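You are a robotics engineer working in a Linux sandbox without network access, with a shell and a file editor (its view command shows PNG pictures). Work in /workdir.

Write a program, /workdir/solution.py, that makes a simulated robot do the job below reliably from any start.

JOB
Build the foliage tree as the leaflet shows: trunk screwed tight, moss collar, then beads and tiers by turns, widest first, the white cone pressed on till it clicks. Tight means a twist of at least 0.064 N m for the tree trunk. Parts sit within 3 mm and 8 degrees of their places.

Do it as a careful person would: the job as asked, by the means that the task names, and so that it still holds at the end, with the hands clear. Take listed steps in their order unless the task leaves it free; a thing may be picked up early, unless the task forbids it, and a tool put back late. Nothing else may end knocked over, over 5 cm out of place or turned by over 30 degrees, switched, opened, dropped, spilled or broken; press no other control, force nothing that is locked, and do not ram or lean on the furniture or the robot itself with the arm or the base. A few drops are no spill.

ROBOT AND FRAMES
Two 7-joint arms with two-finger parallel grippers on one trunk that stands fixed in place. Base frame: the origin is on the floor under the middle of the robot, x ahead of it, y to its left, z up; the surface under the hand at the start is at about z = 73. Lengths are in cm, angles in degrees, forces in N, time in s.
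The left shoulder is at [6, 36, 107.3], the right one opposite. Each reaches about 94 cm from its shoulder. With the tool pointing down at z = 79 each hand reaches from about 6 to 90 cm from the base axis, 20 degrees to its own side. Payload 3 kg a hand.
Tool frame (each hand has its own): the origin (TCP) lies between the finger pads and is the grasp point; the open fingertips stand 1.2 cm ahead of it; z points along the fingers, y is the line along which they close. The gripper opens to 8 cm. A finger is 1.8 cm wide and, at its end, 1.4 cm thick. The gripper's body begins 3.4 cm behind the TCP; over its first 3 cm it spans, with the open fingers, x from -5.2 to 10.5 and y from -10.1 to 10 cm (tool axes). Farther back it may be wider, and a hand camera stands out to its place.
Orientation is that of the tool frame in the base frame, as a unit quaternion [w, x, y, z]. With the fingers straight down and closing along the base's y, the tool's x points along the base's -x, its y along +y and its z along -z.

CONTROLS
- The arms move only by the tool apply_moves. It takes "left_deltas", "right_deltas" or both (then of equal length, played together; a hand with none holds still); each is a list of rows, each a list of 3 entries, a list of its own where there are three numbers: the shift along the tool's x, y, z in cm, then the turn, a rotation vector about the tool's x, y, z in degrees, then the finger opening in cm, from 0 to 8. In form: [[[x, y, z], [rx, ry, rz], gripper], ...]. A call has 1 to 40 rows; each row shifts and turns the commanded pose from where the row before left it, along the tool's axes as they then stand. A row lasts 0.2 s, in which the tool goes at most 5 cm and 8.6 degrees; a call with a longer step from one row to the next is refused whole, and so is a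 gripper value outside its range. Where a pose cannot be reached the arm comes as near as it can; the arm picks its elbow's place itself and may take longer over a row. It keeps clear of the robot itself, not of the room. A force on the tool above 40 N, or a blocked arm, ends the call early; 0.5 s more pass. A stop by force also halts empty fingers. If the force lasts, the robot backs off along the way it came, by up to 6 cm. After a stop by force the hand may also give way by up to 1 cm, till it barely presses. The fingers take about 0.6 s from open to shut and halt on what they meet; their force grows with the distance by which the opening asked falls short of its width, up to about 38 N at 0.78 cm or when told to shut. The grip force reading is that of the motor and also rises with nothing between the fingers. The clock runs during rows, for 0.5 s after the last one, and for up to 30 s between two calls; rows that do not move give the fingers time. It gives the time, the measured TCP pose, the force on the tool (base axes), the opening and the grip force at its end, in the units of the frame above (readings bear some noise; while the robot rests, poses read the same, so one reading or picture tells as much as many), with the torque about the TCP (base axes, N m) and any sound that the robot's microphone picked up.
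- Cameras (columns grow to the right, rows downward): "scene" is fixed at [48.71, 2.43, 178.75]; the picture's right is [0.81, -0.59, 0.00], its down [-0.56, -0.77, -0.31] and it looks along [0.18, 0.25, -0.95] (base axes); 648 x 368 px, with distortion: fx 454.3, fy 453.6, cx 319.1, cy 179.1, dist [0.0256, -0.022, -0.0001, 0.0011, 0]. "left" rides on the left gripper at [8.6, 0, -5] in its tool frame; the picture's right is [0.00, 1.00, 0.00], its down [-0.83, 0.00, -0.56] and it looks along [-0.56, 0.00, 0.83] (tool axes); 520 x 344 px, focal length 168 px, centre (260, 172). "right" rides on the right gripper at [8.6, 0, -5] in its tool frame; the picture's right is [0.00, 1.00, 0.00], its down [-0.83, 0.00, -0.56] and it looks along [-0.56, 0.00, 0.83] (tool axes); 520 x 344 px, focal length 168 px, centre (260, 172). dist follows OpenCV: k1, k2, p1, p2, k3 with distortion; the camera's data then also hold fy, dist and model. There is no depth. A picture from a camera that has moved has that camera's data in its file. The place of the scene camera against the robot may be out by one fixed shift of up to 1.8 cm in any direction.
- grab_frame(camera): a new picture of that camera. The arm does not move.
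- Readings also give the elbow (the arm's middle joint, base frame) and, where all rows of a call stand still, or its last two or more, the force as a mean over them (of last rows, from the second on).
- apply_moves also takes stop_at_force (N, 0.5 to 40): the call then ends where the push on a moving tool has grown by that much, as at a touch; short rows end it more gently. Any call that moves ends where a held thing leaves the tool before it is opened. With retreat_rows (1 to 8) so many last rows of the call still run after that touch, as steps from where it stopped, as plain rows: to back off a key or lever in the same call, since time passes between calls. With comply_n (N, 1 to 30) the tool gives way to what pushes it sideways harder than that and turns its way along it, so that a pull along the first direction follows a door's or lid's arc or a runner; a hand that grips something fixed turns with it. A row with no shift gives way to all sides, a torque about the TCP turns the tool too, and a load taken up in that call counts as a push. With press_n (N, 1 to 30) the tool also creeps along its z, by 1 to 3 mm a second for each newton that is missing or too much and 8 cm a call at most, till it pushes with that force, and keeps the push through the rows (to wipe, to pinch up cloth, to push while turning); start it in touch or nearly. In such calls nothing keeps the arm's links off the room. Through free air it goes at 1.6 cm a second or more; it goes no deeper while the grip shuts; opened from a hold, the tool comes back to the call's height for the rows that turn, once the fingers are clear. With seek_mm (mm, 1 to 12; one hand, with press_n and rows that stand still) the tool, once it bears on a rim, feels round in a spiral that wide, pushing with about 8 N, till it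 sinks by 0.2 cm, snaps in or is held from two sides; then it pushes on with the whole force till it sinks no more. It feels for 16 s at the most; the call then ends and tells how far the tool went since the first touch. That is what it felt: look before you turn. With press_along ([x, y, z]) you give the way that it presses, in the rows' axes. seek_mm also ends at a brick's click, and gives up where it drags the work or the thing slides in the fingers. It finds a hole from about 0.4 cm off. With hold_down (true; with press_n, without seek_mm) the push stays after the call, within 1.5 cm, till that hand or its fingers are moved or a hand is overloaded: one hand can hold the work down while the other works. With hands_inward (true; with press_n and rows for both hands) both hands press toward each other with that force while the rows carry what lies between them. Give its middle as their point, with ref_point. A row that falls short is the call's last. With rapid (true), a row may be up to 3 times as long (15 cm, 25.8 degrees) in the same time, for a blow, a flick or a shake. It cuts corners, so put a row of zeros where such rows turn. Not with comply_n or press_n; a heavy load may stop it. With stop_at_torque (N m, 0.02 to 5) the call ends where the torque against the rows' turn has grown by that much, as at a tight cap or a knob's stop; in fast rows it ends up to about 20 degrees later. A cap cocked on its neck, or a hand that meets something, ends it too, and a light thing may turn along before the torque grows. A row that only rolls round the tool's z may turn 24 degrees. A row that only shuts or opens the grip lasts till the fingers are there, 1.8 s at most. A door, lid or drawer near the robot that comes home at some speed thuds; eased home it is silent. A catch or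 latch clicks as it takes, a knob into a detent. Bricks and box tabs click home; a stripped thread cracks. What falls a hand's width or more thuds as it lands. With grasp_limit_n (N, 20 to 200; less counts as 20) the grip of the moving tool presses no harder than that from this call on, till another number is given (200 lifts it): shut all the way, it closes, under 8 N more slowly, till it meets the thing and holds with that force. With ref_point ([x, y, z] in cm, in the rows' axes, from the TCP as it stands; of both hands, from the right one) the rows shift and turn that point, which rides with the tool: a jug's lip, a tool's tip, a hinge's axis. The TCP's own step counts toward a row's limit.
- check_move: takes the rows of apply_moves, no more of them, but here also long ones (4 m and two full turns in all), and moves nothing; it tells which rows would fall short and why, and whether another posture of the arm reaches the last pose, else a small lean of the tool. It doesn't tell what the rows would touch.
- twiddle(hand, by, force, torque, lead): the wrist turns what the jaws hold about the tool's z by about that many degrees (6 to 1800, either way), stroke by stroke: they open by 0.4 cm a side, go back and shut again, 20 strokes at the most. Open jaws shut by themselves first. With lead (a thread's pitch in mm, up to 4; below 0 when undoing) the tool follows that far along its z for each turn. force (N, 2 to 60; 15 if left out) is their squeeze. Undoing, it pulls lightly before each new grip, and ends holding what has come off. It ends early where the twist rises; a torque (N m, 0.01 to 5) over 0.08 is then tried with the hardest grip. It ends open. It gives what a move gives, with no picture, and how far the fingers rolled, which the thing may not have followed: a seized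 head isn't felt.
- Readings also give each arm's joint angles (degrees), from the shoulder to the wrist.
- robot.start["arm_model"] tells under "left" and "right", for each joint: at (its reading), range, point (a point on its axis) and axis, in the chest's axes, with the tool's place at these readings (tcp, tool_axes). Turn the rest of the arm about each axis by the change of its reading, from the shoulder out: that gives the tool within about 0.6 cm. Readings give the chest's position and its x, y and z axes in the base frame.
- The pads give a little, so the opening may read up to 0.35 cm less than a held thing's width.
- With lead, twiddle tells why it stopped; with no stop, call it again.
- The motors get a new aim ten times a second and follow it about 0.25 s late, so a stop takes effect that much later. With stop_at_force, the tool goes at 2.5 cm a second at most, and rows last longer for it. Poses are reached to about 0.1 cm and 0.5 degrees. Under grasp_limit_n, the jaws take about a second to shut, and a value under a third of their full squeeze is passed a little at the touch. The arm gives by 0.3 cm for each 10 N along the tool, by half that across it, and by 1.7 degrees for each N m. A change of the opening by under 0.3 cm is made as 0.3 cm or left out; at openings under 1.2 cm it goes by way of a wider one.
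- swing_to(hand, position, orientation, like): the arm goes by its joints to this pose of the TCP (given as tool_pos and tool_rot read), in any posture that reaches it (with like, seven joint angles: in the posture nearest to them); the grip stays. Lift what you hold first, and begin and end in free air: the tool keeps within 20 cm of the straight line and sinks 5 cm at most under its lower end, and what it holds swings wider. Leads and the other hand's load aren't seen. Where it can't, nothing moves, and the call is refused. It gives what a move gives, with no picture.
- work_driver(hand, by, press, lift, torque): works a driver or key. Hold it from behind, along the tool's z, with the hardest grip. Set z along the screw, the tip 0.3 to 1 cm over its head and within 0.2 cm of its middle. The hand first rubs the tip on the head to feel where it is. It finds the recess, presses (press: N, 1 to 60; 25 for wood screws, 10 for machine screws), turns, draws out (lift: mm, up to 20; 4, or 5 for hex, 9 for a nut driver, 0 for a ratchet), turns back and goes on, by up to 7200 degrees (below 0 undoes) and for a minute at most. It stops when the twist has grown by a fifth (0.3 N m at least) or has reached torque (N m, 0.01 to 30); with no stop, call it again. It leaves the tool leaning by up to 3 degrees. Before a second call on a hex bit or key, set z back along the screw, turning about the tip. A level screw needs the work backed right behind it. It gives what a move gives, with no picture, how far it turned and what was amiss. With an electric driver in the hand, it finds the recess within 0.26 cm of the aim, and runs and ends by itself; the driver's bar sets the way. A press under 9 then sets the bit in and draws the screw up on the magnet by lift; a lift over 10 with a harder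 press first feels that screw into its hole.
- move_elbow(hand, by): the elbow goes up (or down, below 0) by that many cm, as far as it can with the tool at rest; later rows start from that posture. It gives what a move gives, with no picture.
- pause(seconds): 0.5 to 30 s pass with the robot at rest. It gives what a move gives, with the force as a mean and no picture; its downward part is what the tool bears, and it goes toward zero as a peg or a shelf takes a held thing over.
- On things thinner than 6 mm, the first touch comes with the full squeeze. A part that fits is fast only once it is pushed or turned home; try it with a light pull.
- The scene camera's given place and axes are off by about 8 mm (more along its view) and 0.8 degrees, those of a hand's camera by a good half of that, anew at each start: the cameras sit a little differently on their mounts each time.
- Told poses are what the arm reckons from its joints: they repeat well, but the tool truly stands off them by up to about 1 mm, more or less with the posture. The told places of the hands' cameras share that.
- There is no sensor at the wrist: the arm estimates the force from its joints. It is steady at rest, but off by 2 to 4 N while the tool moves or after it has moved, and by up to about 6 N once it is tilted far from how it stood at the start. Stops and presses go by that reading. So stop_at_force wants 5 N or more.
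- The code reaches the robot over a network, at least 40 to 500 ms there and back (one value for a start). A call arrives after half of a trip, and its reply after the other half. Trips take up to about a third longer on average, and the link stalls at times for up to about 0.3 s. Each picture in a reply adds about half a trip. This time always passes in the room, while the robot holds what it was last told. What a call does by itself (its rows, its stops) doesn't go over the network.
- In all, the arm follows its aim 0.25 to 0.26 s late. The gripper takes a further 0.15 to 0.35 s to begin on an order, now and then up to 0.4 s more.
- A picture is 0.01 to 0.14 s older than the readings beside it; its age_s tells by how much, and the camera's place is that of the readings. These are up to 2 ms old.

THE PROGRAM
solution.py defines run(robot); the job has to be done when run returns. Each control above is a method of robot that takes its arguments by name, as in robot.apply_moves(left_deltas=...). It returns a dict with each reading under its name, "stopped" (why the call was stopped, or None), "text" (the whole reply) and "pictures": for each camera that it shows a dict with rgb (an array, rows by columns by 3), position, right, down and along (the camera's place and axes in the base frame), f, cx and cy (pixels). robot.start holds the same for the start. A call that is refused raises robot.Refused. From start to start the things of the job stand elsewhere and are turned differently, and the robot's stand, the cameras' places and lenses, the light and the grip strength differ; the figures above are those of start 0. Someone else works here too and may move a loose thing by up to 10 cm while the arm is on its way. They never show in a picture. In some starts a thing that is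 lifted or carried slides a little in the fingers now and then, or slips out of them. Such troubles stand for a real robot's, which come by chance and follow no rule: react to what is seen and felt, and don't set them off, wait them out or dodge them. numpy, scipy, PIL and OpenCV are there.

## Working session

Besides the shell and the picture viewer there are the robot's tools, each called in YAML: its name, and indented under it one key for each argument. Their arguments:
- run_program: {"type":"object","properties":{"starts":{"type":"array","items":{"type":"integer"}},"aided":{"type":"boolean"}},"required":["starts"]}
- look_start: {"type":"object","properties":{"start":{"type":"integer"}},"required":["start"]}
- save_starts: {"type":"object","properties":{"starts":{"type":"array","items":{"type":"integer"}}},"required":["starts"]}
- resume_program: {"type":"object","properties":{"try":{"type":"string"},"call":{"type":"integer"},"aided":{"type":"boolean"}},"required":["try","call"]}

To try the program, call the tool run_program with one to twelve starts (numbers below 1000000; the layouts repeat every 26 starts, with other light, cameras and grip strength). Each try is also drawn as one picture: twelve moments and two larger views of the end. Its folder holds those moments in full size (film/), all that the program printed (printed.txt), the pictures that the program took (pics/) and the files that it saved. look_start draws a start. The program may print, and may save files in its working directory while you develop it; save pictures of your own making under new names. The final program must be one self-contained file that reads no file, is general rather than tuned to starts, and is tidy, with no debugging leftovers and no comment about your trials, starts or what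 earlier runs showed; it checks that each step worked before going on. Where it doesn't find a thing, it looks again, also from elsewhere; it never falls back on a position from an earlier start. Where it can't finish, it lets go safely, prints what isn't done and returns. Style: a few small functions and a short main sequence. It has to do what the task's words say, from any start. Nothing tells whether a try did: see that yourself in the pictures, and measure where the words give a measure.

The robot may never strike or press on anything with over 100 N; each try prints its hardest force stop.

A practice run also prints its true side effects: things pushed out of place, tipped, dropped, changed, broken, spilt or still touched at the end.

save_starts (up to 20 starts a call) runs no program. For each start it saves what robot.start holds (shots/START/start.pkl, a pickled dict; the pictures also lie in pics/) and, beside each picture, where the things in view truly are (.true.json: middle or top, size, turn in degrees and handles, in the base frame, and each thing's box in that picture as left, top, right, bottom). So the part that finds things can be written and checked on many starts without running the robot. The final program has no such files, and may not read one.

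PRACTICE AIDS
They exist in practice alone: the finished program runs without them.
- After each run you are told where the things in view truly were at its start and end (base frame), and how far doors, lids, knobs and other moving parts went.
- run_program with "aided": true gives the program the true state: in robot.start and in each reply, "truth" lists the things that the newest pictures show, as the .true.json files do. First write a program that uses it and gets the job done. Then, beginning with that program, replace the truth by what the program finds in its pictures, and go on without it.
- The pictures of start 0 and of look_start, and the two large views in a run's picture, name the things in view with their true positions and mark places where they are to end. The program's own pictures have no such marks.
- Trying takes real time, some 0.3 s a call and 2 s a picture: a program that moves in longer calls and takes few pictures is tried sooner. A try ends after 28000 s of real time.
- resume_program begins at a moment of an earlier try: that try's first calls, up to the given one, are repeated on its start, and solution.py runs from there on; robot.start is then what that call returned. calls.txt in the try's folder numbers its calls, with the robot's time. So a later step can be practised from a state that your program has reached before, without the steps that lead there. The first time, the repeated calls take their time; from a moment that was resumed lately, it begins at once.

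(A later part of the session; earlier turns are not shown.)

```bash
cd /workdir; cat src/c_motion.py
```

```text
# ------------------------------------------------------------------------------------------------------------- motion

# Balls that cover the arm. Forearm: along it from the wrist, sideways, radius. Hand: tool x, y, z, radius.
FOREARM = np.array([(0, 0, 5.6), (0, 4, 5.6), (0, 7.5, 5.6), (-5, 9.5, 3.5), (-9, 9, 3.5), (-13, 8.5, 3.5),
                    (-18, 5, 5), (-22, 0, 6), (-28, 0, 6), (-34, 0, 6)], float)
HAND = np.array([(0, 0, -24.5, 4.8), (0, 0, -20.7, 5), (0, 0, -16, 4.8), (0, 0, -13.5, 4.8), (0, 6.5, -13.5, 2.5),
                 (9.6, 0, -6.6, 2.2), (6, 0, -8.2, 1.5)]
                + [(0, y, z, r) for y in (-8, -5, -2, 2, 5, 8) for z, r in ((-5.7, 2.6), (-8, 3.2))])
YAWS = np.arange(-180, 180, 12.0)

# One of several tool poses offered: which, the room it leaves, the pose, and the joint angles high above it.
Stance = namedtuple("Stance", "index room pos rot posture")


def attitude(yaw, lean):
    """Tool axes for fingers down, the camera on the side yaw + 180, the hand leaning away from the camera's side."""
    angles = np.stack(np.broadcast_arrays(yaw, lean), -1)
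    return Rotation.from_euler("ZY", angles, degrees=True).as_matrix() @ np.diag([-1.0, 1.0, -1.0])


def tip_drop(rot):
    """How far the lowest edge of the fingertips lies under the TCP."""
    return 1.2 * np.abs(rot[..., 2, 2]) + 0.9 * np.abs(rot[..., 2, 0])


class Arm:
    """One arm: its readings, its kinematics and its moves in the base frame."""

    pos = property(lambda self: np.array(self.state[self.side + "_tool_pos"]))
    rot = property(lambda self: Rotation.from_quat(np.roll(self.state[self.side + "_tool_rot"], -1)).as_matrix())
    gap = property(lambda self: self.state[self.side + "_finger_gap"])
    joints = property(lambda self: np.array(self.state[self.side + "_joint angles"]))

    def __init__(self, robot, side):
        self.robot, self.side, self.state, self.opening, self.snapped = robot, side, robot.start, 8.0, False
        model, camera = robot.start["arm_model"][side], robot.start["pictures"][side]
        chest, axes = np.array(robot.start["chest position"]), np.array(robot.start["chest axes"])
        self.pivots, self.tcp0 = np.array(model["point"]) @ axes + chest, np.array(model["tcp"]) @ axes + chest
        self.axes0, self.rot0 = np.array(model["axis"]) @ axes, (np.array(model["tool_axes"]) @ axes).T
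        self.joints0, self.limits = np.array(model["at"]), np.array(model["range"])
        self.shoulder = self.pivots[1]
        turn = Rotation.from_matrix(self.rot.T @ np.transpose([camera[axis] for axis in ("right", "down", "along")]))
        self.mount = np.r_[(camera["position"] - self.pos) @ self.rot, turn.as_rotvec()]

    def forward(self, joints):
        """Joint pivots and axes, TCP and tool axes for many postures."""
        rot, shift, pivots, axes = np.tile(np.eye(3), (len(joints), 1, 1)), 0.0, [], []
        for pivot, axis, angle in zip(self.pivots, self.axes0, np.radians(joints - self.joints0).T):
            pivots.append(rot @ pivot + shift)
            axes.append(rot @ axis)
            rot = rot @ Rotation.from_rotvec(angle[:, None] * axis).as_matrix()
            shift = pivots[-1] - rot @ pivot
        return np.stack(pivots, 1), np.stack(axes, 1), rot @ self.tcp0 + shift, rot @ self.rot0

    def inverse(self, pos, rot, joints):
        """Postures near 'joints' for many poses, and how far each stays from the joint limits."""
        joints, mid = joints.copy(), self.limits[6].mean()
        for _ in range(16):
            pivots, axes, at, turned = self.forward(joints)
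            miss = np.c_[(pos - at) / 20, Rotation.from_matrix(rot @ turned.swapaxes(1, 2)).as_rotvec()]
            jac = np.concatenate([np.cross(axes, at[:, None] - pivots) / 20, axes], 2)
            step = (jac @ np.linalg.solve(jac.swapaxes(1, 2) @ jac + 0.002 * np.eye(6), miss[..., None]))[..., 0]
            joints += np.degrees(step / np.maximum(1, 2 * np.abs(step).max(1, keepdims=True)))
            joints[:, 3] = joints[:, 3].clip(30, 170)
            joints[:, 6] = (joints[:, 6] - mid + 180) % 360 - 180 + mid
        spare = np.minimum(joints - self.limits[:, 0], self.limits[:, 1] - joints).min(1)
        spare = np.minimum(spare, 1.5 * (joints[:, 3] - 33))
        return joints, np.where(np.linalg.norm(miss, axis=1) < 0.005, spare, -99)

    def clearance(self, joints, opening, things, floor, wall):
        """The least gap between the arm and the things (as columns), the floor and the wall (a plane)."""
        pivots, axes, pos, rot = self.forward(joints)
        along = axes[:, 4] * np.sign(np.sum(axes[:, 4] * (pivots[:, 4] - pivots[:, 3]), 1))[:, None]
        fingers = [(0, s * (opening / 2 + y), z, r) for s in (-1, 1) for y, z, r in ((0.7, 0, 1), (1.6, -2.2, 1.2))]
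        hand, things = np.r_[HAND, fingers], np.array(things)
        balls = np.concatenate([pivots[:, None, 4] + FOREARM[:, :2] @ np.stack([along, -axes[:, 5]], 1),
                                pos[:, None] + hand[:, :3] @ rot.swapaxes(1, 2)], 1)
        out, over = apart(balls[:, :, None], things) - things[:, 2], balls[:, :, None, 2] - things[:, 3]
        gap = (np.hypot(out.clip(0), over.clip(0)) + np.maximum(out, over).clip(None, 0)).min(2)
        gap[:, :-4] = np.minimum(gap[:, :-4], balls[:, :-4, 2] - floor + 1)
        gap = np.minimum(gap, balls @ wall[:3] + wall[3]) - np.r_[FOREARM[:, 2], hand[:, 3]]
        return np.minimum(gap[:, :-4].min(1), 1 + 3 * gap[:, -4:].min(1))  # the fingers need less room

    def plan(self, places, rots, cost, high, opening, *room):
        """The tool poses that the arm can come down to from the level 'high', as stances, best first."""
        index, elbow = np.repeat(np.arange(len(rots)), 3), np.tile([-35, 0, 35], len(rots))
        pos, rot, sense = places[index], rots[index], self.axes0[0, 2]
        heading, seed = bearing((pos - self.shoulder).T), np.tile([0.0, 45, 0, 90, 0, 40, 0], (len(index), 1))
        seed[:, 0], seed[:, 2] = sense * heading - 0.7 * elbow, elbow
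        seed[:, 6] = sense * (heading + 90 - bearing(rot[:, :, 1].T))
        low, spare_low = self.inverse(pos, rot, seed)
        above, spare = self.inverse(np.c_[pos[:, :2], np.full(len(pos), high)], rot, low)
        spare, gap = np.minimum(spare, spare_low), self.clearance(low, opening, *room)
        score = (np.minimum(gap, 3) + 0.1 * np.minimum(gap, 5) + 0.04 * np.minimum(spare, 25) - cost[index]
                 - 0.008 * np.abs(low[:, 2]) - 0.001 * np.abs(above - self.joints).max(1))
        return [Stance(index[i], gap[i], pos[i], rot[i], above[i]) for i in np.argsort(-score) if spare[i] > 8 and gap[i] > 0.4]

    def call(self, control, **arguments):
        """Use one of the robot's controls. Returns why it stopped, or None."""
        self.state = getattr(self.robot, control)(**arguments)
        self.snapped |= "snap" in self.state["text"]
        return self.state["stopped"]

    def rows(self, rows, **options):
        return self.call("apply_moves", **{self.side + "_deltas": rows}, **options)

    def move(self, pos, rot=None, step=3.5, **options):
        """Go straight to a pose, 'step' cm a row. Returns why it stopped short, or None."""
        start, shift = self.rot, pos - self.pos
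        turn = Rotation.from_matrix(start.T @ (start if rot is None else rot)).as_rotvec()
        n = int(max(1, np.ceil(np.linalg.norm(shift) / step), np.ceil(np.degrees(np.linalg.norm(turn)) / 7)))
        rows = [[((start @ Rotation.from_rotvec(turn * i / n).as_matrix()).T @ shift / n).tolist(),
                 np.degrees(turn / n).tolist(), float(self.opening)] for i in range(n)]
        return next(filter(None, (self.rows(rows[i:i + 40], **options) for i in range(0, n, 40))), None)

    def go(self, pos, rot=None):
        """A move among the things, which ends at any touch."""
        require(not self.move(pos, rot, stop_at_force=12), self.state["stopped"])

    def rise(self, level):
        require(self.pos[2] > level - 1 or not self.move(np.r_[self.pos[:2], level]), self.state["stopped"])

    def feel(self, drop, step=0.25, force=6):
        """Go down slowly till the hand or its load touches."""
        return self.move(self.pos - drop * UP, step=step, stop_at_force=force)

    def rest(self):
        self.call("pause", seconds=0.5)

    def settle(self, pos, rot, point=np.zeros(3)):
        """Bring a point of the tool to pos as exactly as the arm can."""
        for turn in (rot, None):
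            self.go(pos - (self.rot if turn is None else turn) @ point, turn)
            self.rest()
            if apart(self.pos + self.rot @ point, pos) < 0.07:
                break

    def swing(self, stances, high):
        """Go over, at the level 'high', to the first of the stances that there is a way to. Returns that one, or None."""
        for stance in islice(stances, 20):
            self.rise(high)
            with suppress(self.robot.Refused):
                stopped = self.call("swing_to", hand=self.side, position=[*stance.pos[:2].tolist(), float(high)], like=stance.posture.tolist(),
                                    orientation=np.roll(Rotation.from_matrix(stance.rot).as_quat(), 1).tolist())
                require(not stopped, stopped)
                return stance

    def park(self, high):
        """Rise to the level 'high' and draw back toward the shoulder."""
        self.move(np.r_[self.pos[:2], max(high, self.pos[2])])
        self.move(self.shoulder + [38, np.copysign(6, self.shoulder[1]), 1])

    def grip(self, opening):
        self.opening = min(opening, 8)
        self.rows([[[0, 0, 0], [0, 0, 0], float(self.opening)]])

    def look(self):
        self.rest()
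        return View(self.robot.grab_frame(camera=self.side)["pictures"][self.side], self.pos, self.rot, self.mount)

    def look_from(self, pos, rot):
        self.go(pos, rot)
        return self.look()
```

```bash
cd /workdir; sed -n 1,420p src/d_job.py
```

```text
# ------------------------------------------------------------------------------------------------------------ the job

AROUND = np.r_[[0 * UP], 0.16 * compass(np.arange(0, 360, 60)), 0.32 * compass(np.arange(0, 360, 40))]


def grips(part):
    """The TCP places and tool axes that hold the part, and a cost for each."""
    kind = part.kind
    if part.stands:
        choices, sink = (YAWS, np.arange(-20, 41, 10), [kind.tips]), 0
    else:
        along = np.arange(kind.tips + 1.4, kind.tips / 3, -1.5)
        choices, sink = (bearing(part.axis) + np.array([0, 180]), np.arange(-30, 51, 10), along), min(kind.radius - 0.2, 0.8)
    yaw, lean, along = (each.ravel() for each in np.meshgrid(*choices))
    rots = attitude(yaw, lean)
    cost = 0.025 * np.abs(lean - (0 if kind is TRUNK else 15)) - 0.05 * along + 3 * np.abs(rots[:, :, 1] @ part.axis)
    return part.foot + np.outer(along, part.axis) + np.outer(tip_drop(rots) - sink, UP), rots, cost


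def in_tool(part, pos, rot):
    return Part(part.kind, (part.ends - pos) @ rot)


def padded(part, by):
    return Part(part.kind._replace(radius=part.kind.radius + by), part.ends + by * UP)


def trimmed(other, part):
    """A tier that the part lies on or against is in the fingers' way only as far out as that."""
    radius = np.clip(apart(other.foot, part.middle) - 0.8, 1.5, other.kind.radius)
    return Part(other.kind._replace(radius=radius), other.ends) if other.kind in TIERS else other


def best(findings):
    """Of findings that end in a score, the best one."""
    return max(findings, key=lambda finding: finding[-1])


class Job:
    """What is known of the board and the parts, and the steps of the work."""

    high = property(lambda self: self.floor + 29)
    shoulder = property(lambda self: self.floor + BASE.height + SHOULDER)
    pin = property(lambda self: self.floor + BASE.height + TRUNK.height)
    seat = property(lambda self: self.tree(self.done + 1)[-1])
    load = property(lambda self: Part(self.held.kind, self.arm.pos + self.held.ends @ self.arm.rot.T))
    holding = property(lambda self: self.held is not None and self.arm.gap > 0.6 * self.held.kind.width)

    def __init__(self, robot):
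        self.robot, self.arm, self.idle = robot, Arm(robot, "left"), Arm(robot, "right")
        self.done, self.tries, self.setbacks = 0, 0, 0  # parts on the tree; rounds since the last; setbacks in a row
        self.home, self.floor, self.wall, self.ahead = self.arm.shoulder, TABLE + BOARD, np.array([0, 0, 0, 99]), np.array([1.0, 0, 0])
        self.middle = self.half = self.wood = self.base = self.held = self.source = self.taken = None
        self.views, self.loose, self.holder, self.tried, self.calibrated, self.fumbled = [], [], [], [], False, False

    def tree(self, count):
        """The base and the first 'count' parts at their places."""
        parts, level = [Part.at(BASE, np.r_[self.base, self.floor])], self.floor + BASE.height
        for kind in ORDER[:count]:
            parts.append(Part.at(kind, np.r_[self.base, level]))
            level += kind.height * (kind is not TRUNK)
        return parts

    def others(self, part=None):
        return [other for other in self.loose if other is not part] + self.tree(self.done)

    def plan(self, places, rots, cost, opening, things):
        room = [(0, 0, 0, 0)] + self.holder + columns(things)
        return self.arm.plan(np.broadcast_to(places, (len(rots), 3)), rots, cost, self.high, opening, room, self.floor, self.wall)

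    # Looking

    def look_down(self, aim):
        rots = attitude(YAWS, 30)
        stances = self.plan(np.r_[aim[:2], self.high] - 14 * self.ahead, rots, -8 * rots[:, :, 2] @ self.ahead, 8, [])
        require(self.arm.swing(stances, self.high), "the arm can't get to where it would look from")
        return self.arm.look()

    def look_closely(self, point):
        """Two views of a point, from its left and right and from as low as the things allow."""
        things = [padded(part, 1.2) for part in self.loose] + self.tree(self.done)
        for rise, lean in product(range(0, 24, 4), (15, 35)):
            rots = attitude(YAWS, lean)
            sweep = [self.plan(point + rise * UP + rots @ [0, side, -4], rots, -8 * rots[:, :, 2] @ self.ahead, 8, things)
                     for side in (-4, 0, 4)]
            clear = set.intersection(*({stance.index for stance in stances if stance.room > 1.5} for stances in sweep))
            stance = self.arm.swing((stance for stance in sweep[0] if stance.index in clear and stance.room > 1.5), self.high)
            if stance:
                return [self.arm.look_from(stance.pos + side * stance.rot[:, 1], stance.rot) for side in (0, 8)]
        raise OutOfReach("the arm can't get to where it would look from")

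    def find_board(self):
        """The board is the largest patch of light wood; the leaflet stands behind it and leans back."""
        for aim in self.home + [(66, -10, 0), (66, -45, 0), (60, 25, 0)]:
            for _ in range(3):
                view, grid = self.look_down(aim), chart(aim, (40, 60), self.floor)
                tone = view.read(view.tone, grid)
                warm = (tone @ [1, 2, 0] < 0.1) & (tone[..., 2] > 2.3) & (view.read(view.open, grid) > 0.9)
                patches = cv2.connectedComponents(cv2.morphologyEx(np.uint8(warm), cv2.MORPH_OPEN, np.ones((5, 5))))[1]
                wood = (np.linalg.norm((tone - WOOD) * [1, 1, 0.3], axis=2) < 0.33) & (patches > 0)
                patch = patches == np.bincount(patches[wood], minlength=1).argmax()
                if np.sum(patch & wood) * PITCH ** 2 < 300:
                    break
                corners = cv2.boxPoints(cv2.minAreaRect(np.float32(grid[patch][:, :2])))
                short, long = sorted(np.diff(corners[:3], axis=0), key=np.linalg.norm)
                self.middle, self.half = np.r_[corners.mean(0), 0], np.linalg.norm([short, long], axis=1) / 2
                unclipped = tone[patch] @ [-1 / 3, 0, 2] <= max(5.55, np.percentile(tone[patch] @ [-1 / 3, 0, 2], 20))
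                self.ahead, self.wood = np.r_[unit(short) * np.sign(short[0]), 0], np.median(tone[patch][unclipped], 0)
                if apart(aim, self.middle) < 4:
                    normal = 0.45 * UP - 0.89 * self.ahead
                    self.wall = np.r_[normal, -normal @ (self.middle + (self.half[0] + 2) * self.ahead + (self.floor - 1) * UP)]
                    return
                aim = self.middle
        self.middle = None
        raise Setback("the board is not in sight")

    def margin(self, points):
        """How far inside the board's edge the points lie."""
        return np.min(self.half - np.abs((points - self.middle) @ np.c_[self.ahead, np.cross(UP, self.ahead)]), -1)

    def resting(self, kind, place, axis=UP):
        """A part that stands or lies on the board, or on the table beside it."""
        level = self.floor - BOARD * (self.margin(place) < 0) + (kind.rest + kind.height / 2 if axis[2] else kind.radius)
        return Part.about(kind, np.r_[place[:2], level], axis)

    def spot(self, kind, levels, hidden=(), near=None, span=0.0, heading=0.0):
        """The likeliest place for a thing of this kind in the overhead views, and its likeness there."""
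        views = [view.without(hidden, self.floor) for view in self.views]
        grid = chart(self.middle, np.abs(np.c_[self.ahead, np.cross(UP, self.ahead)][:2]) @ self.half + 12, self.floor)
        score = np.mean([likeness(views, kind, grid + level * UP, span, heading) for level in levels], 0)
        on_table = -likeness(views, kind._replace(colours={"table", "wood", "gold"} - set(kind.colours)), grid, span, heading)
        score = np.where(self.margin(grid) > 0, score, np.minimum(score, on_table) - 0.1)
        score -= sum(apart(grid, other.foot) < other.kind.radius + 0.7 for other in self.loose if (other.kind in TIERS) == (kind in TIERS))
        score -= near is not None and apart(grid, near) > 11
        return grid.reshape(-1, 3)[score.argmax()], score.max()

    def survey(self):
        """Look over the whole board, after a setback from elsewhere, for the tree and the parts that are still loose."""
        shift, spread = ((0, 0.55), (3, 0.4), (-4, 0.7))[self.setbacks % 3]
        middle, along = self.middle + shift * self.ahead, spread * self.half[1] * np.cross(UP, self.ahead)
        self.views, self.loose = [self.look_down(middle + side * along) for side in (0, 1, -1)], []
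        for view in self.views:
            view.name_colours(self.wood)
        crown, level = (CROWN, 6.5) if TIERS[0] in ORDER[:self.done] else (BASE, 3.7)
        foot, score = self.spot(crown, [level], near=self.base)
        require(score > 0.4, "the tree's base is not in sight")
        if not self.done or apart(foot, self.base) > 1.5:
            self.base = foot[:2]
        if not self.done:
            self.find_trunk()
        hidden = columns(self.others()) + self.holder
        for kind in sorted(ORDER[max(1, self.done):], key=lambda kind: -kind.radius):
            foot, score = self.spot(kind, [1.2 if kind in TIERS else 0.7], hidden)
            if score > (0.2 if kind is CONE and self.margin(foot) > 0 else 0.33):
                self.loose.append(self.resting(kind, foot))
                hidden += [(*foot[:2], 0.8, self.floor + 2)] * (kind in TIERS)
            elif kind not in TIERS:
                self.find_stray(kind)

    def find_trunk(self):
        """The trunk stands in its holder or on the base, or else it lies somewhere."""
        foot = self.spot(TRUNK, range(5, 15))[0]
        trunk, score = fit(self.views, Part.at(TRUNK, foot + (BASE.height + 0.3) * UP * (apart(foot, self.base) < BASE.radius)), 1.5 * LEVEL)
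        if score < 0.55:
            heading, middle, _ = best((heading, *self.spot(TRUNK, [1, 2.5], span=7, heading=heading)) for heading in range(0, 180, 10))
            trunk, score = best([(trunk, score), fit(self.views, Part.about(TRUNK, middle + 2 * UP, compass(heading)), 1.5 * np.eye(3), 0.3)])
        require(score > 0.4, "the trunk is not in sight")
        if trunk.stands and not self.holder:
            self.holder = [(*foot[:2], 3, self.floor + HOLDER)]
        self.loose.append(trunk)

    def find_stray(self, kind):
        """Seek a small part on top of other things; the cone by its gold and its white end in turn."""
        hidden = columns(self.tree(self.done)[1:2] + [part for part in self.loose if part.kind in (kind, TRUNK)]) + self.holder
        look, levels = kind, np.arange(0, self.seat.foot[2] - self.floor + 1.5)
        if kind is CONE and self.setbacks % 2:
            look, levels = kind._replace(colours=("grey",)), levels[:3]
        level, foot, score = best((level, *self.spot(look, [level], hidden, self.base if level > 3 else None)) for level in levels)
        if score > 0.3:
            self.loose.append(Part.at(kind, foot + (level - 0.7) * UP))

    def leans(self, part):
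        """Whether a loose part may rest on some other thing."""
        things = np.array(self.holder + columns(self.others(part)))
        gaps = apart(np.array(columns([part]))[:, None], things) - things[:, 2] - part.kind.radius
        return not part.stands if part.kind is TRUNK else gaps.min() < 0.2

    def laid_flat(self, part):
        return self.resting(part.kind, part.middle, UP if part.stands else compass(bearing(part.axis)))

    def examine(self, part):
        """Single out a loose part, and see from close by how it stands or lies."""
        kind, guesses, self.loose = part.kind, [], [other for other in self.loose if other is not part]
        views, flat = self.look_closely(part.ends[1] if part.stands else part.middle + 6 * UP), not self.leans(part)
        found, score = fit(views, part, 1.2 * LEVEL, profile=TIP if kind is TRUNK and flat else None)
        if not part.stands:
            guesses = [part, Part(kind, part.ends[::-1])]
        elif kind is not TRUNK and (score < 0.55 or not flat):
            axes = compass(bearing(self.home - part.foot) + np.arange(-75, {BEAD: 90, CONE: 270}.get(kind, -75), 30))
            guesses = [part, Part(kind, part.ends + UP)] + [Part.at(kind, part.foot + kind.radius * UP - back * axis, axis)
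                                                            for axis in axes for back in np.arange(0.6, kind.height, 2.3)]
        fits = [fit(views, guess, np.diag([1, 1, 1.6]), 0.35 * (not guess.stands)) for guess in guesses]
        fits = [(each, score) for each, score in fits if each.middle[2] > self.laid_flat(each).middle[2] - 0.5]
        found, score = best((each, score + 0.05 * (each.stands and kind is BEAD)) for each, score in [(found, score + 0.03 * flat)] + fits)
        require(score > (0.53 if kind in TIERS else 0.42), f"the {kind.name} has gone from its place")
        off_level = np.abs(self.laid_flat(found).ends - found.ends)[:, 2].max()
        return self.laid_flat(found) if off_level < (0.7 if flat else 0.4) else found

    def calibrate(self):
        """Feel the board's level beside the collar, and find the camera's mount from views of it from two sides."""
        collar = next((part for part in self.loose if part.kind is COLLAR), None)
        require(collar, "the moss collar is not in sight")
        things = [Part(part.kind._replace(radius=part.kind.radius + 5 * (part.kind is TRUNK)), part.ends) for part in self.others(collar)]
        collar = fit(self.views, collar, [*(1.5 * LEVEL), 3 * UP])[0]
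        places, rots, _ = grips(collar)
        stances = self.plan(places, rots, 3 * np.abs(rots[:, 2, 0]), 8, things)
        views = []
        for _ in range(2):
            stance = self.arm.swing((each for each in stances if not views or each.rot[:, 1] @ views[0].rot[:, 1] < -0.9), self.high)
            require(stance, "there is no room to look round the moss collar")
            for side, rise in ((0, 16), (-5, 7), (5, 7), (0, 3)):
                views.append(self.arm.look_from(stance.pos + side * stance.rot[:, 1] + rise * UP, stance.rot))
        require(self.arm.feel(5, step=0.15), "the fingers did not find the board")
        self.arm.rest()
        floor = self.arm.pos[2] - tip_drop(self.arm.rot)
        self.arm.rise(self.arm.pos[2] + 5)
        mount, worst = solve_mount(views, Part.at(COLLAR, np.r_[collar.foot[:2], floor]), self.arm.mount)
        require(worst < 6, "the views of the moss collar disagree")
        self.arm.mount, self.floor, self.calibrated = mount, floor, True

    def sight_trunk(self, views):
        """Measure where the trunk stands; False if it isn't about where it was."""
        covered = self.seat.foot[2] > self.shoulder - 3
        tip, score = fit(views, self.tree(1)[1], 1.2 * LEVEL, profile=((0.76, 13.4),) + TIP[1:] if covered else TIP)
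        if score > 0.45:
            self.base = tip.foot[:2]
        return score > 0.45

    def inspect(self):
        """Look at the tree, and count the next part as done if it is home."""
        seat, cone = self.seat, ORDER[self.done] is CONE
        views = self.look_closely(np.r_[self.base, self.pin + 4 * cone])
        if self.arm.snapped if cone else self.sight_trunk(views):
            self.done += rim_colour(views, self.seat, self.wood) == ("green" if seat.kind in TIERS else seat.kind.colours[0])

    # Handling

    def deliveries(self, held, rot, goal, things):
        """The stances that bring a part, taken with the tool axes rot, to its goal."""
        heading = bearing(rot @ held.axis)
        axis, yaws = (UP, YAWS) if goal.stands else (compass(heading), bearing(goal.axis) - heading + np.array([-20, 0, 20]))
        turns = Rotation.from_rotvec(np.outer(yaws, UP), degrees=True) * Rotation.align_vectors(axis, rot @ held.axis)[0]
        rots = turns.as_matrix() @ rot
        return self.plan(goal.foot - rots @ held.foot, rots, np.zeros(len(rots)), held.kind.width + 1.2, things)

    def choose(self, part, goal, things):
        """The stances in which to take the part so that it can be brought to its goal; those tried in vain come late."""
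        (places, rots, cost), serves = grips(part), {}
        cost += sum(1.5 * np.prod(np.sum(rots * rot, 1), 1) ** 4 for rot in self.tried)
        for stance in self.plan(places, rots, cost, part.kind.width + 1.6, [trimmed(other, part) for other in self.others()]):
            held = in_tool(part, stance.pos, stance.rot)
            hold = tuple(held.ends.round(1).ravel())
            if hold not in serves:
                serves[hold] = self.deliveries(held, stance.rot, goal, things)
            if serves[hold]:
                yield stance

    def take(self, part, goal, things):
        """Look at the part once more from just above it, and grip it. False if no grip would get it to its goal."""
        arm, kind, tall = self.arm, part.kind, part.kind is TRUNK and part.stands
        stance = arm.swing(self.choose(part, goal, things), self.high)
        if not stance:
            return False
        self.tried.append(stance.rot)
        view = arm.look_from(stance.pos + (7 if tall else 4.5) * UP, stance.rot)
        found, score = fit([view], part, 0.8 * LEVEL, profile=TIP if tall else None)
        require(score > 0.42, f"the {kind.name} has gone from its place")
        pos, arm.opening = stance.pos + found.foot - part.foot, kind.width + 1.6
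        arm.settle(pos + (3 if tall else 1.2) * UP, stance.rot)
        arm.feel(arm.pos[2] - pos[2], step=0.3)
        require(arm.pos[2] - pos[2] < 0.8, f"the fingers landed on something by the {kind.name}")
        self.seize(found)
        self.source, self.tried = found, []
        return True

    def seize(self, part):
        """Shut the fingers on the part, which brings it to the middle between them."""
        self.arm.grip(0)
        require(-0.6 < self.arm.gap - part.kind.width < 0.3, f"the fingers missed the {part.kind.name}")
        self.taken, self.held = self.arm.rot, Part(part.kind, in_tool(part, self.arm.pos, self.arm.rot).ends * [1, 0, 1])

    def carry(self, goal, level, things):
        """Bring the held part's foot to a level over its goal."""
        stance = self.arm.swing(self.deliveries(self.held, self.taken, goal, things), self.high)
        require(stance, f"the {goal.kind.name} can't be brought to its place")
        self.arm.settle(np.r_[goal.foot[:2], level], stance.rot, self.held.foot)

    def touch_off(self, level, side, lift):
        """Feel for a known level that far to one side, to learn how far the held part has slid in the fingers."""
        arm = self.arm
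        arm.settle(arm.pos + side * arm.rot[:, 1], arm.rot)
        require(arm.feel(self.load.foot[2] - level + 0.7, step=0.2) and self.holding, f"the {self.held.kind.name} finds no footing")
        arm.rest()
        self.held = Part(self.held.kind, self.held.ends - (self.load.foot[2] - level) * arm.rot[2])
        arm.go(arm.pos + lift * UP)

    def lower(self, goal, rim):
        """Lower the held part from over a rim to its goal, feeling round till it goes in."""
        rot, level = Rotation.align_vectors(goal.axis, self.load.axis)[0].as_matrix() @ self.arm.rot, rim + 0.6
        for offset in AROUND:
            self.arm.settle(np.r_[goal.foot[:2], level] + offset, rot, self.held.foot)
            self.arm.feel(level - goal.foot[2], step=0.2)
            require(self.holding, f"the {goal.kind.name} slipped out")
            if self.load.foot[2] < goal.foot[2] + 0.7:
                return
            level = self.load.foot[2] + 0.4
        raise Setback(f"the {goal.kind.name} does not go on")

    def release(self):
        """Let go, rise clear and open wide."""
        self.arm.grip(self.held.kind.width + 1.4 if self.held else max(self.arm.opening, self.arm.gap + 1.4))
        self.held = None
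        self.arm.move(np.r_[self.arm.pos[:2], min(self.high, self.arm.pos[2] + 6)])
        self.arm.opening = 8

    def set_down(self, goal):
        """Put the held part on the board, or the trunk into its holder."""
        level = goal.foot[2]
        self.carry(goal, level + HOLDER + 1.5, self.others())
        if any(apart(goal.foot, np.array(holder)) < 1 for holder in self.holder):
            self.lower(Part(goal.kind, goal.ends + UP), level + HOLDER + 0.5)
        self.arm.feel(self.load.foot[2] - level + (2 if goal.kind is TRUNK else -0.05))
        self.release()

    def free_places(self, part):
        """Clear places on the board; first those near the working arm and away from the edge, last those behind the tree."""
        grid, size = chart(self.middle, (50, 50), self.floor)[::6, ::6].reshape(-1, 3), max(part.kind.radius, 4.3)
        things = np.array(self.holder + columns(self.others()))
        free = (apart(grid[:, None], things) - things[:, 2]).min(1) > size + 1
        grid = grid[free & (self.margin(grid) > 4.3) & (apart(grid, self.base) > 18.3)]
        behind = (grid[:, :2] - self.base) @ self.ahead[:2] > 8
        return grid[np.argsort(apart(grid, self.home) + 0.3 * apart(grid, part.foot) + 30 * behind - 2 * self.margin(grid).clip(0, 9))]

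    def relocate(self, part):
        """Move a part to where it is easy to take. A lying trunk is stood up, a smaller part turned toward the arm."""
        kind = part.kind
        for place in self.free_places(part)[::3]:
            goal = self.resting(kind, place, UP if part.stands or kind is TRUNK else compass(bearing(self.home - place)))
            if self.take(part, goal, self.others()):
                return self.set_down(goal)
        raise OutOfReach(f"the {kind.name} is out of the hand's reach")

    def change_hands(self):
        self.arm.park(self.high)
        self.arm, self.idle = self.idle, self.arm

    def make_way(self, part):
        """For a part that the hand can't get at: move its neighbour aside, or have the other arm bring it."""
        near = [other for other in self.loose if apart(np.array(columns([part])), other.middle).min() < other.kind.radius + 4]
        if near and self.setbacks % 2 == 0:
            self.loose.append(part)
            return self.relocate(self.examine(near[self.setbacks // 2 % len(near)]))
        self.change_hands()
        try:
            self.relocate(self.examine(part))
        finally:
            self.recover()
            self.change_hands()

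    def cramped(self):
        """A part that can be taken now, but hardly once the tree stands."""
        rings = [part for part in self.loose if part.kind is not TRUNK]
        for part in reversed(rings):
            built = max(i for i, kind in enumerate(ORDER) if kind is part.kind)
            now, later = (self.plan(*grips(part), part.kind.width + 1.6, [trimmed(other, part) for other in things]) for things in
                          (self.others(part), [other for other in rings if other is not part] + self.tree(built)))
            if now and not (later and later[0].room > 2) or now and part.kind not in TIERS and self.leans(part):
                return part

    # Building

    def advance(self):
        """Check the last step, look over the board and do the next thing."""
        if self.middle is None:
            self.find_board()
        if self.done and self.fumbled:
            self.free_tip()
        if self.done:
            self.inspect()
        if self.done == len(ORDER):
            return
        self.survey()
        if not self.calibrated:
            return self.calibrate()
        cramped = None if self.done or self.tries > 10 or not self.loose[0].stands else self.cramped()
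        if cramped:
            return self.relocate(self.examine(cramped))
        kind = ORDER[self.done]
        parts = sorted((part for part in self.loose if part.kind is kind), key=lambda part: (not self.leans(part), apart(part.foot, self.base)))
        self.fumbled = not parts
        require(parts, f"the {kind.name} is not in sight")
        part = parts[max(0, self.setbacks - 4) % len(parts)]
        if kind is TRUNK and part.stands and apart(part.foot, self.base) < 0.8:
            return self.screw_trunk()
        try:
            self.fetch(part := self.examine(part))
        except OutOfReach:
            self.make_way(part)

    def fetch(self, part):
        """Take the next part and put it on, or else move it to a better place."""
        kind, level = part.kind, self.seat.foot[2]
        level = level if kind in (TRUNK, CONE) else max(level + 0.2, self.pin - 3.9 - kind.tips)
        goal, things = Part.at(kind, np.r_[self.base, level]), [other for other in self.others() if other.kind is not TRUNK]
        if self.leans(part) or not self.take(part, goal, things):
            return self.relocate(part)
        self.fumbled = True
        (self.stand_trunk if kind is TRUNK else self.mount_part)(goal, things)
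        self.fumbled = False
        self.release()
```

```bash
cd /workdir; sed -n '421,$p' src/d_job.py
```

```text
    def stand_trunk(self, goal, things):
        """Stand the trunk on the base's stud."""
        arm, top = self.arm, self.floor + BASE.height
        self.carry(goal, top + STUD + 2, things)
        self.touch_off(top, 3, STUD + 0.8)
        view = arm.look()
        (trunk, seen), (base, score) = fit([view], self.load, (), 0.07, 0.83, FOOT), fit([view], self.tree(0)[0], 1.2 * LEVEL)
        require(seen > 0.4, "the trunk sits badly in the fingers")
        require(score > 0.33, "the base has gone from its place")
        self.held = in_tool(trunk, arm.pos, arm.rot)
        self.lower(Part.at(TRUNK, np.r_[base.foot[:2], goal.foot[2]]), top + STUD)
        require(self.load.foot[2] > top + 0.22, "the trunk has missed the stud")

    def straddle(self, level, opening, turn=0):
        """Bring the fingers straight down round the trunk's tip, to have their ends at that level."""
        pos, rots = np.r_[self.base, level + 1.2], attitude(YAWS, 0)
        stance = self.arm.swing(self.plan(pos, rots, -3 * np.abs(rots[:, :, 1] @ compass(turn + 90)), opening, self.tree(0)), self.high)
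        require(stance, "the trunk is out of the hand's reach")
        self.arm.opening = opening
        self.arm.settle(pos + 4.5 * UP, stance.rot)
        self.arm.feel(4.5, step=0.3)

    def screw_trunk(self):
        require(self.sight_trunk(self.look_closely(np.r_[self.base, self.pin + 0.4])), "the trunk is not standing on the base")
        self.straddle(self.shoulder - 2.2, 6)
        for _ in range(4):
            stopped = self.arm.call("twiddle", hand=self.arm.side, by=1800, force=15, torque=0.11, lead=1.25)
            if stopped:
                break
        self.release()
        require("torque asked" in (stopped or ""), "the trunk does not get tight")
        self.done, self.fumbled = 1, False

    def mount_part(self, goal, things):
        """Thread a ring onto the trunk, to slide home from there, or put the cone on."""
        self.carry(goal, self.pin + 2, things)
        self.touch_off(self.pin, 0.85 if goal.kind is CONE else 1.1, 0.6)
        self.arm.snapped = False
        self.lower(goal, self.pin)
        if goal.kind is CONE:
            self.press_cone()

    def press_cone(self):
        for force in (25, 35):
            if not self.arm.snapped:
                self.arm.feel(1.2, step=0.1, force=force)
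        require(self.arm.snapped, "the cone does not click")

    def free_tip(self):
        """Pinch at the tip from two sides: a fallen ring that is caught there is put back, the cone pressed on."""
        kind, self.fumbled = ORDER[self.done], False
        level = np.clip(self.seat.ends[1, 2] + 0.2, self.shoulder - 0.8, self.shoulder + 0.7)
        for turn in (0, 90):
            self.straddle(level, kind.width + 2.4, turn)
            self.arm.grip(kind.width - 0.7)
            if self.arm.gap > kind.width - 0.45:
                self.seize(Part.at(kind, np.r_[self.base, self.arm.pos[2] - 1.2 - kind.tips]))
                if kind is not CONE:
                    return self.recover()
                self.press_cone()
                return self.release()
            self.release()

    def recover(self):
        """Put back what the hand still holds, and get it free."""
        with suppress(Setback, self.robot.Refused):
            if self.holding:
                self.set_down(self.source)
        if self.holding:
            self.arm.feel(self.arm.pos[2] - self.floor, step=0.5)
        self.release()


def run(robot):
    job = Job(robot)
    job.idle.park(job.high)
    complaint = "no headway"
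    while job.done < len(ORDER) and job.tries < 20:
        done = job.done
        try:
            job.advance()
            job.setbacks = 0
        except (Setback, robot.Refused) as trouble:
            complaint, job.setbacks = str(trouble), job.setbacks + 1
            print("Setback:", complaint)
            job.recover()
        job.tries = 0 if job.done > done else job.tries + 1
    job.arm.park(job.high + 4)
    left = ", ".join(kind.name for kind in ORDER[job.done:])
    print(f"Not done ({complaint}): {left}." if left else "The tree is built.")
```

```bash
cd /workdir; cat src/z_debug.py; cat dev/ed.py; cat dev/rep.py; cat dev/n.sh; cat build.sh; ls dev; ls runs 2>/dev/null | tail -5; ls
```

```text
# ---------------------------------------------------------------- development logging
import pickle as _pickle, sys as _sys, time as _time, traceback as _tb
np.set_printoptions(precision=2, suppress=True, linewidth=200)
_LINES = []
_NAMES = {"moss collar": "moss collar", "spacer bead": "bead", "white cone topper": "white cone", "tree trunk": "trunk", "concrete tree base": "base",
          **{k + " tier": k + " tier" for k in ("widest", "wide", "middle", "narrow", "narrowest")}}
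def note(*a):
    _LINES.append(' '.join(map(str, a)))
def _where():
    f = _sys._getframe(2); out = []
    while f:
        n = f.f_code.co_name
        if n in vars(Job) and n != 'advance' or n == 'solve_mount': out.append(n)
        f = f.f_back
    return '/'.join(out[::-1])
class Logged:
    def __init__(s, robot):
        s.r = robot; s.start = robot.start; s.Refused = robot.Refused; s.last = robot.start; s.log = []; s.n = 0; s.fits = []
        s.truth = robot.start.get('truth')
    def __getattr__(s, name):
        def f(**kw):
            s.n += 1
            try: r = getattr(s.r, name)(**kw)
            except s.Refused as e:
                note(f'  #{s.n} {name} REFUSED {e}'); raise
            if r.get('truth') is not None: s.truth = r['truth']
            if name == 'grab_frame':
                p = r['pictures'][kw['camera']]
                s.log.append(dict(n=s.n, tag=_where(), cam=kw['camera'], done=JOB.done, mount=JOB.arm.mount, floor=JOB.floor, held=JOB.held and (JOB.held.kind.name, JOB.held.ends),
                                  pic={k: (cv2.imencode('.png', v)[1] if k == 'rgb' else v) for k, v in p.items()},
                                  state={k: v for k, v in s.last.items() if k not in ('pictures', 'truth', 'text', 'arm_model')}, truth=r.get('truth')))
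            elif name != 'check_move':
                s.last = r
                extra = [l for l in r['text'].split('\n') if not l.startswith(('left', 'right', 'chest', 'clock', 'truth', 'stops so far'))]
                h = 'right' if 'right_deltas' in kw or kw.get('hand') == 'right' or name == 'pause' and JOB.arm.side == 'right' else 'left'
                note(f"  #{s.n} {r['clock']:.0f}s {name[:5]} {_where()[-24:]} {r[h+'_tool_pos']} gap {r[h+'_finger_gap']} F {r[h+'_force']} q {[round(a) for a in r[h+'_joint angles']]}", ' | '.join(e[:70] for e in extra))
            return r
        return f
    def save(s):
        open('notes.txt', 'w').write('\n'.join(_LINES) + '\n')
        _pickle.dump(dict(log=s.log, fits=s.fits, start={k: v for k, v in s.start.items() if k != 'pictures'}), open('log.pkl', 'wb'))
def _true(kind, near):
    c = [t for t in LOG.truth or [] if _NAMES.get(t['name']) == kind.name]
    if not c: return ''
    t = min(c, key=lambda t: np.linalg.norm(np.array(t['centre']) - near.ends.mean(0)))
    return f"err {(near.ends.mean(0) - t['centre'])[:2]} top {near.ends[:, 2].max() - t['foot_top_z'][1]:.2f} tilt {t['tilt']}"
_fit = fit
def fit(views, part, *a, **k):
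    p, sc = _fit(views, part, *a, **k); w = _where()
    if 'solve_mount' not in w:
        note(f'FIT {w} {p.kind.name} pic{len(LOG.log) - 1} score {sc:.2f} foot {p.foot} moved {p.foot - part.foot} axis {p.axis}', _true(p.kind, p))
        LOG.fits.append(dict(tag=w, pic=len(LOG.log) - 1, views=len(views), kind=p.kind.name, start=part.ends, ends=p.ends, score=sc))
    return p, sc
_solve = solve_mount
def solve_mount(views, target, mount):
    m, w = _solve(views, target, mount); note('MOUNT', m[:3], np.degrees(m[3:] - mount[3:]), 'worst %.1f' % w, 'floor %.2f' % target.foot[2]); return m, w
def _wrap(name, after=None):
    old = getattr(Job, name)
    def new(self, *a, **k):
        r = old(self, *a, **k)
        if after: after(self, a, r)
        return r
    setattr(Job, name, new)
_init = Job.__init__
def _new_init(self, robot):
    global JOB
    JOB = self; _init(self, robot)
Job.__init__ = _new_init
_wrap('spot', lambda j, a, r: _SPOTS.append(f'{a[0].name[:9]}({r[0][0]:.1f},{r[0][1]:.1f}):{r[1]:.2f}'))
_SPOTS = []
_wrap('survey', lambda j, a, r: (note(f'SURVEY done={j.done} pic{len(LOG.log) - 1}', *_SPOTS), _SPOTS.clear()))
_wrap('find_board', lambda j, a, r: note('BOARD', j.middle, j.half, j.ahead, j.wood))
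_swing = Arm.swing
def _new_swing(self, stances, high):
    r = _swing(self, stances, high)
    if 'look' not in _where(): note('SWING', _where(), r and f'room {r.room:.1f} z {r.rot[:, 2]} y {r.rot[:, 1]} q {r.posture.round()}')
    return r
Arm.swing = _new_swing
_stray = Job.find_stray
def _new_stray(self, kind):
    n, m = len(_SPOTS), len(self.loose); _stray(self, kind); top = max(_SPOTS[n:], key=lambda s: float(s.split(':')[1])); del _SPOTS[n:]
    _SPOTS.append(f'[stray {top} {self.loose[m:] and self.loose[-1].foot}]')
Job.find_stray = _new_stray
_wrap('examine', lambda j, a, r: note('EXAMINED', r.kind.name, r.foot, r.axis, _true(r.kind, r)))
_wrap('inspect', lambda j, a, r: note('INSPECTED done', j.done, 'base', j.base))
_wrap('touch_off', lambda j, a, r: note('TOUCHED', j.held.kind.name, 'slid %.2f' % ((in_tool(j.source, *_TOOK[-1]).foot - j.held.foot) @ j.arm.rot[2]), j.load.foot))
_TOOK = []
_wrap('seize', lambda j, a, r: _TOOK.append((j.arm.pos, j.arm.rot)))
_wrap('change_hands', lambda j, a, r: note('HANDS', j.arm.side))
_wrap('lower', lambda j, a, r: note('LOWERED', a[0].kind.name, j.load.foot, 'goal', a[0].foot))
_print = print
def print(*a):
    note('PRINT', *a); _print(f'[{LOG.n}]', *a)
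_run = run
def run(robot):
    global LOG
    LOG = Logged(robot); t = _time.process_time()
    try: _run(LOG)
    except Exception as e: note(_tb.format_exc()); _print("CRASH", repr(e))
    finally: note('CPU', _time.process_time() - t); LOG.save()
def sub(f, a, b, n=1):
    s=open(f).read(); assert s.count(a)>=1, (f,a); assert n!=1 or s.count(a)==1,(f,a,s.count(a)); open(f,'w').write(s.replace(a,b))
def between(f,a,b,new):
    s=open(f).read(); i=s.index(a); j=s.index(b,i); open(f,'w').write(s[:i]+new+s[j:])
A,B,C,D,Z=('/workdir/src/'+n+'.py' for n in ('a_head','b_vision','c_motion','d_job','z_debug'))
import pickle,glob,cv2,numpy as np,sys,types
sys.path.insert(0,'/workdir/dev')
from logs import show
from scipy.spatial.transform import Rotation
np.set_printoptions(precision=2,suppress=True,linewidth=200)
S=types.ModuleType('S'); sys.modules['S']=S
exec(compile(''.join(open(f).read() for f in sorted(glob.glob('/workdir/src/[a-d]_*.py'))),'S','exec'),S.__dict__)
NAMES = {"moss collar": "moss collar", "spacer bead": "bead", "white cone topper": "white cone", "tree trunk": "trunk", "concrete tree base": "base",
          **{k + " tier": k + " tier" for k in ("widest", "wide", "middle", "narrow", "narrowest")}}
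KINDS={k.name:k for k in (S.BASE,)+S.ORDER}
def load(run):
    d=pickle.load(open(sorted(glob.glob(f'/workdir/runs/*{run}/log.pkl'))[-1],'rb'))
    for e in d['log']:
        e['pic']['rgb']=cv2.imdecode(e['pic']['rgb'],cv2.IMREAD_COLOR)
        h=e['cam']
        e['pos']=np.array(e['state'][h+'_tool_pos']); e['rot']=Rotation.from_quat(np.roll(e['state'][h+'_tool_rot'],-1)).as_matrix(); e['gap']=e['state'][h+'_finger_gap']
        e['things']=[dict(kind=NAMES[t['name']],p=np.array(t['centre']),tilt=t['tilt'],z=t['foot_top_z'],yaw=t['yaw']) for t in e['truth'] or [] if t['name'] in NAMES]
    return d
def view(e,mount=None): return S.View(e['pic'],e['pos'],e['rot'],e['mount'] if mount is None else mount)
PAL=np.array([(230,200,150),(120,100,80),(60,110,200),(150,255,0),(0,120,0),(0,220,200),(170,170,170),(130,50,0),(255,200,0),(255,0,255),(255,255,255)],np.uint8)
def draw(rgb,v,part,col=(255,0,0),sc=1):
    off,lev,w=S.strokes(part,v.eye)
    px=v.project(part.foot+lev*(part.ends[1]-part.foot)+off)
    for l,ww in zip(px,w):
        for a,b,x in zip(l[:-1],l[1:],ww):
            if x>0: cv2.circle(rgb,tuple(int(round(c*16)) for c in ((a+b)/2+0.5)*sc-0.5),12,col,-1,cv2.LINE_AA,4)
    return rgb
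def zoom(e,v,parts,half=60,sc=3,cols=((255,0,0),(0,0,255),(255,255,0))):
    im=cv2.resize(e['pic']['rgb'],None,fx=sc,fy=sc,interpolation=cv2.INTER_CUBIC)
    for p,c in zip(parts,cols): draw(im,v,p,c,sc)
    c=(v.project(parts[0].ends.mean(0))*sc).astype(int)
    im=cv2.copyMakeBorder(im,*[half*sc]*4,cv2.BORDER_CONSTANT)
    return im[max(c[1],0):c[1]+2*half*sc,max(c[0],0):c[0]+2*half*sc]
def fake_job(d,e):
    st=pickle.load(open('/workdir/shots/1/start.pkl','rb'))
    st={**st,**d['start']}
    r=types.SimpleNamespace(start={**pickle.load(open('/workdir/shots/1/start.pkl','rb'))})
    j=S.Job(r); j.arm.state=e['state']; j.arm.mount=e['mount']; j.floor=e['floor']; j.done=e['done']
    j.middle,j.half=np.array([76.2,27.5,0]),np.array([16,41.]); 
    n=0.45*S.UP-0.89*j.ahead; j.wall=np.r_[n,-n@(j.middle+(j.half[0]+2)*j.ahead+(j.floor-1)*S.UP)]
    return j
def wood_of(e):
    v=view(e); g=S.chart((76.2,27.5),(15,40),74.1); t=v.read(v.tone,g)
    m=(np.linalg.norm((t-S.WOOD)*[1,1,.3],axis=2)<0.33)&(v.read(v.open,g)>.9)
    return np.median(t[m],0)
def survey(d,i,verbose=True):
    L=d['log']; j=fake_job(d,L[i]); j.wood=wood_of(L[1]); it=iter(L[i-2:i+1])
    if j.done: j.base=np.array([67.7,27.5]); j.holder=[(67.7,16,3,77.1)]
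    j.look_down=lambda m: view(next(it))
    sp=j.spot; out=[]
    def spot(k,*a,**kw):
        r=sp(k,*a,**kw); out.append(f'{k.name[:9]}({r[0][0]:.1f},{r[0][1]:.1f}):{r[1]:.2f}'); return r
    j.spot=spot; j.survey()
    if verbose: print(*out)
    return j
def old(run):
    """views of an 011 run, with the mount solved from the low views"""
    import logs
    L=logs.load(run); H=[e for e in L if e['cam']=='left']
    e=H[0]; p=e['pic']
    m0=np.r_[(p['position']-e['pos'])@e['rot'],Rotation.from_matrix(e['rot'].T@np.transpose([p[a] for a in ('right','down','along')])).as_rotvec()]
    for e in H:
        e['mount']=m0
        for t in e['things']: t['kind']={'collar':'moss collar','topper':'white cone','widest':'widest tier','wide':'wide tier','middle':'middle tier','narrow':'narrow tier','narrowest':'narrowest tier'}.get(t['kind'],t['kind'])
    low=[e for e in H if e['tag'].startswith('low')]
    c=[t for t in low[0]['things'] if t['kind']=='moss collar'][0]
    m,w=S.solve_mount([view(e) for e in low],S.Part.at(S.COLLAR,np.r_[c['p'][:2],74.1]),m0)
    for e in H: e['mount']=m
    return H,w
#!/bin/bash
# n.sh RUN from to [all]
f=$(ls -d /workdir/runs/*$1|tail -1)/notes.txt
awk -v a=${2:-0} -v b=${3:-99999} -v all=${4:-0} '/^  #/{n=substr($1,2)+0} n>=a&&n<=b{ if ($0 ~ /^  #/ && !all && $0 !~ /stopped|heard|REFUSED/) next;
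 if ($0 ~ /^FIT [a-z_\/]*examine/) { k++; match($0,/score [0-9.]+/); s=substr($0,RSTART+6,4)+0; if (k==1 || s>m) {m=s; L=$0}; next }
 if (k) { print L " (of " k ")"; k=0 }
 print}' $f | sed 's/(left hand): the force on the tool changed by as muc/touch/; s/ q \[[^]]*\] stopped/ stopped/; s/ as was asked; the commanded.*//' | grep -vE "^INSPECTED|inspect/sight_trunk" | uniq | cut -c1-${W:-200}
#!/bin/bash
cd /workdir; cat src/[a-d]_*.py $1 $2 > solution.py; python -m py_compile solution.py; rm -rf __pycache__; wc -l solution.py
aided.py
c1.py
c2.py
c3.py
c4.py
c5.py
c6.py
c7.py
c8.py
collect.py
debug.py
drops_gen.py
e1.py
e2.py
e3.py
e4.py
e40.py
e41.py
e42.py
e43.py
e5.py
e6.py
ed.py
kin.py
lib0.py
logs.py
m1.py
m2.py
m3.py
m4.py
m5.py
m6.out
m6.py
m7.py
m8.py
mkdrops.py
mock.py
mont.py
motion.py
mounts.pkl
moves.py
n.sh
ov.py
ov2.py
plan0.py
plan1.py
plans.txt
rep.py
samples.py
t1.py
t2.py
t20.py
t21.py
t22.py
t23.py
t24.py
t25.py
t26.py
t27.py
t28.py
t29.py
t3.py
t30.py
t31.py
t32.py
t33.py
t34.py
t35.py
t36.py
t37.py
t38.py
t39.py
t4.py
t44.py
t45.py
t46.py
t47.py
t48.py
t49.py
t5.py
t50.py
t51.py
t52.py
t53.py
t6.py
t7.py
t8.py
t9.py
v1.py
vis0.py
vis1.py
vis2.py
023_start247
023_start248
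023_start249
023_start250
023_start251
build.sh
dev
old
pics
runs
shots
solution.py
src
src_018
src_022
start0
```

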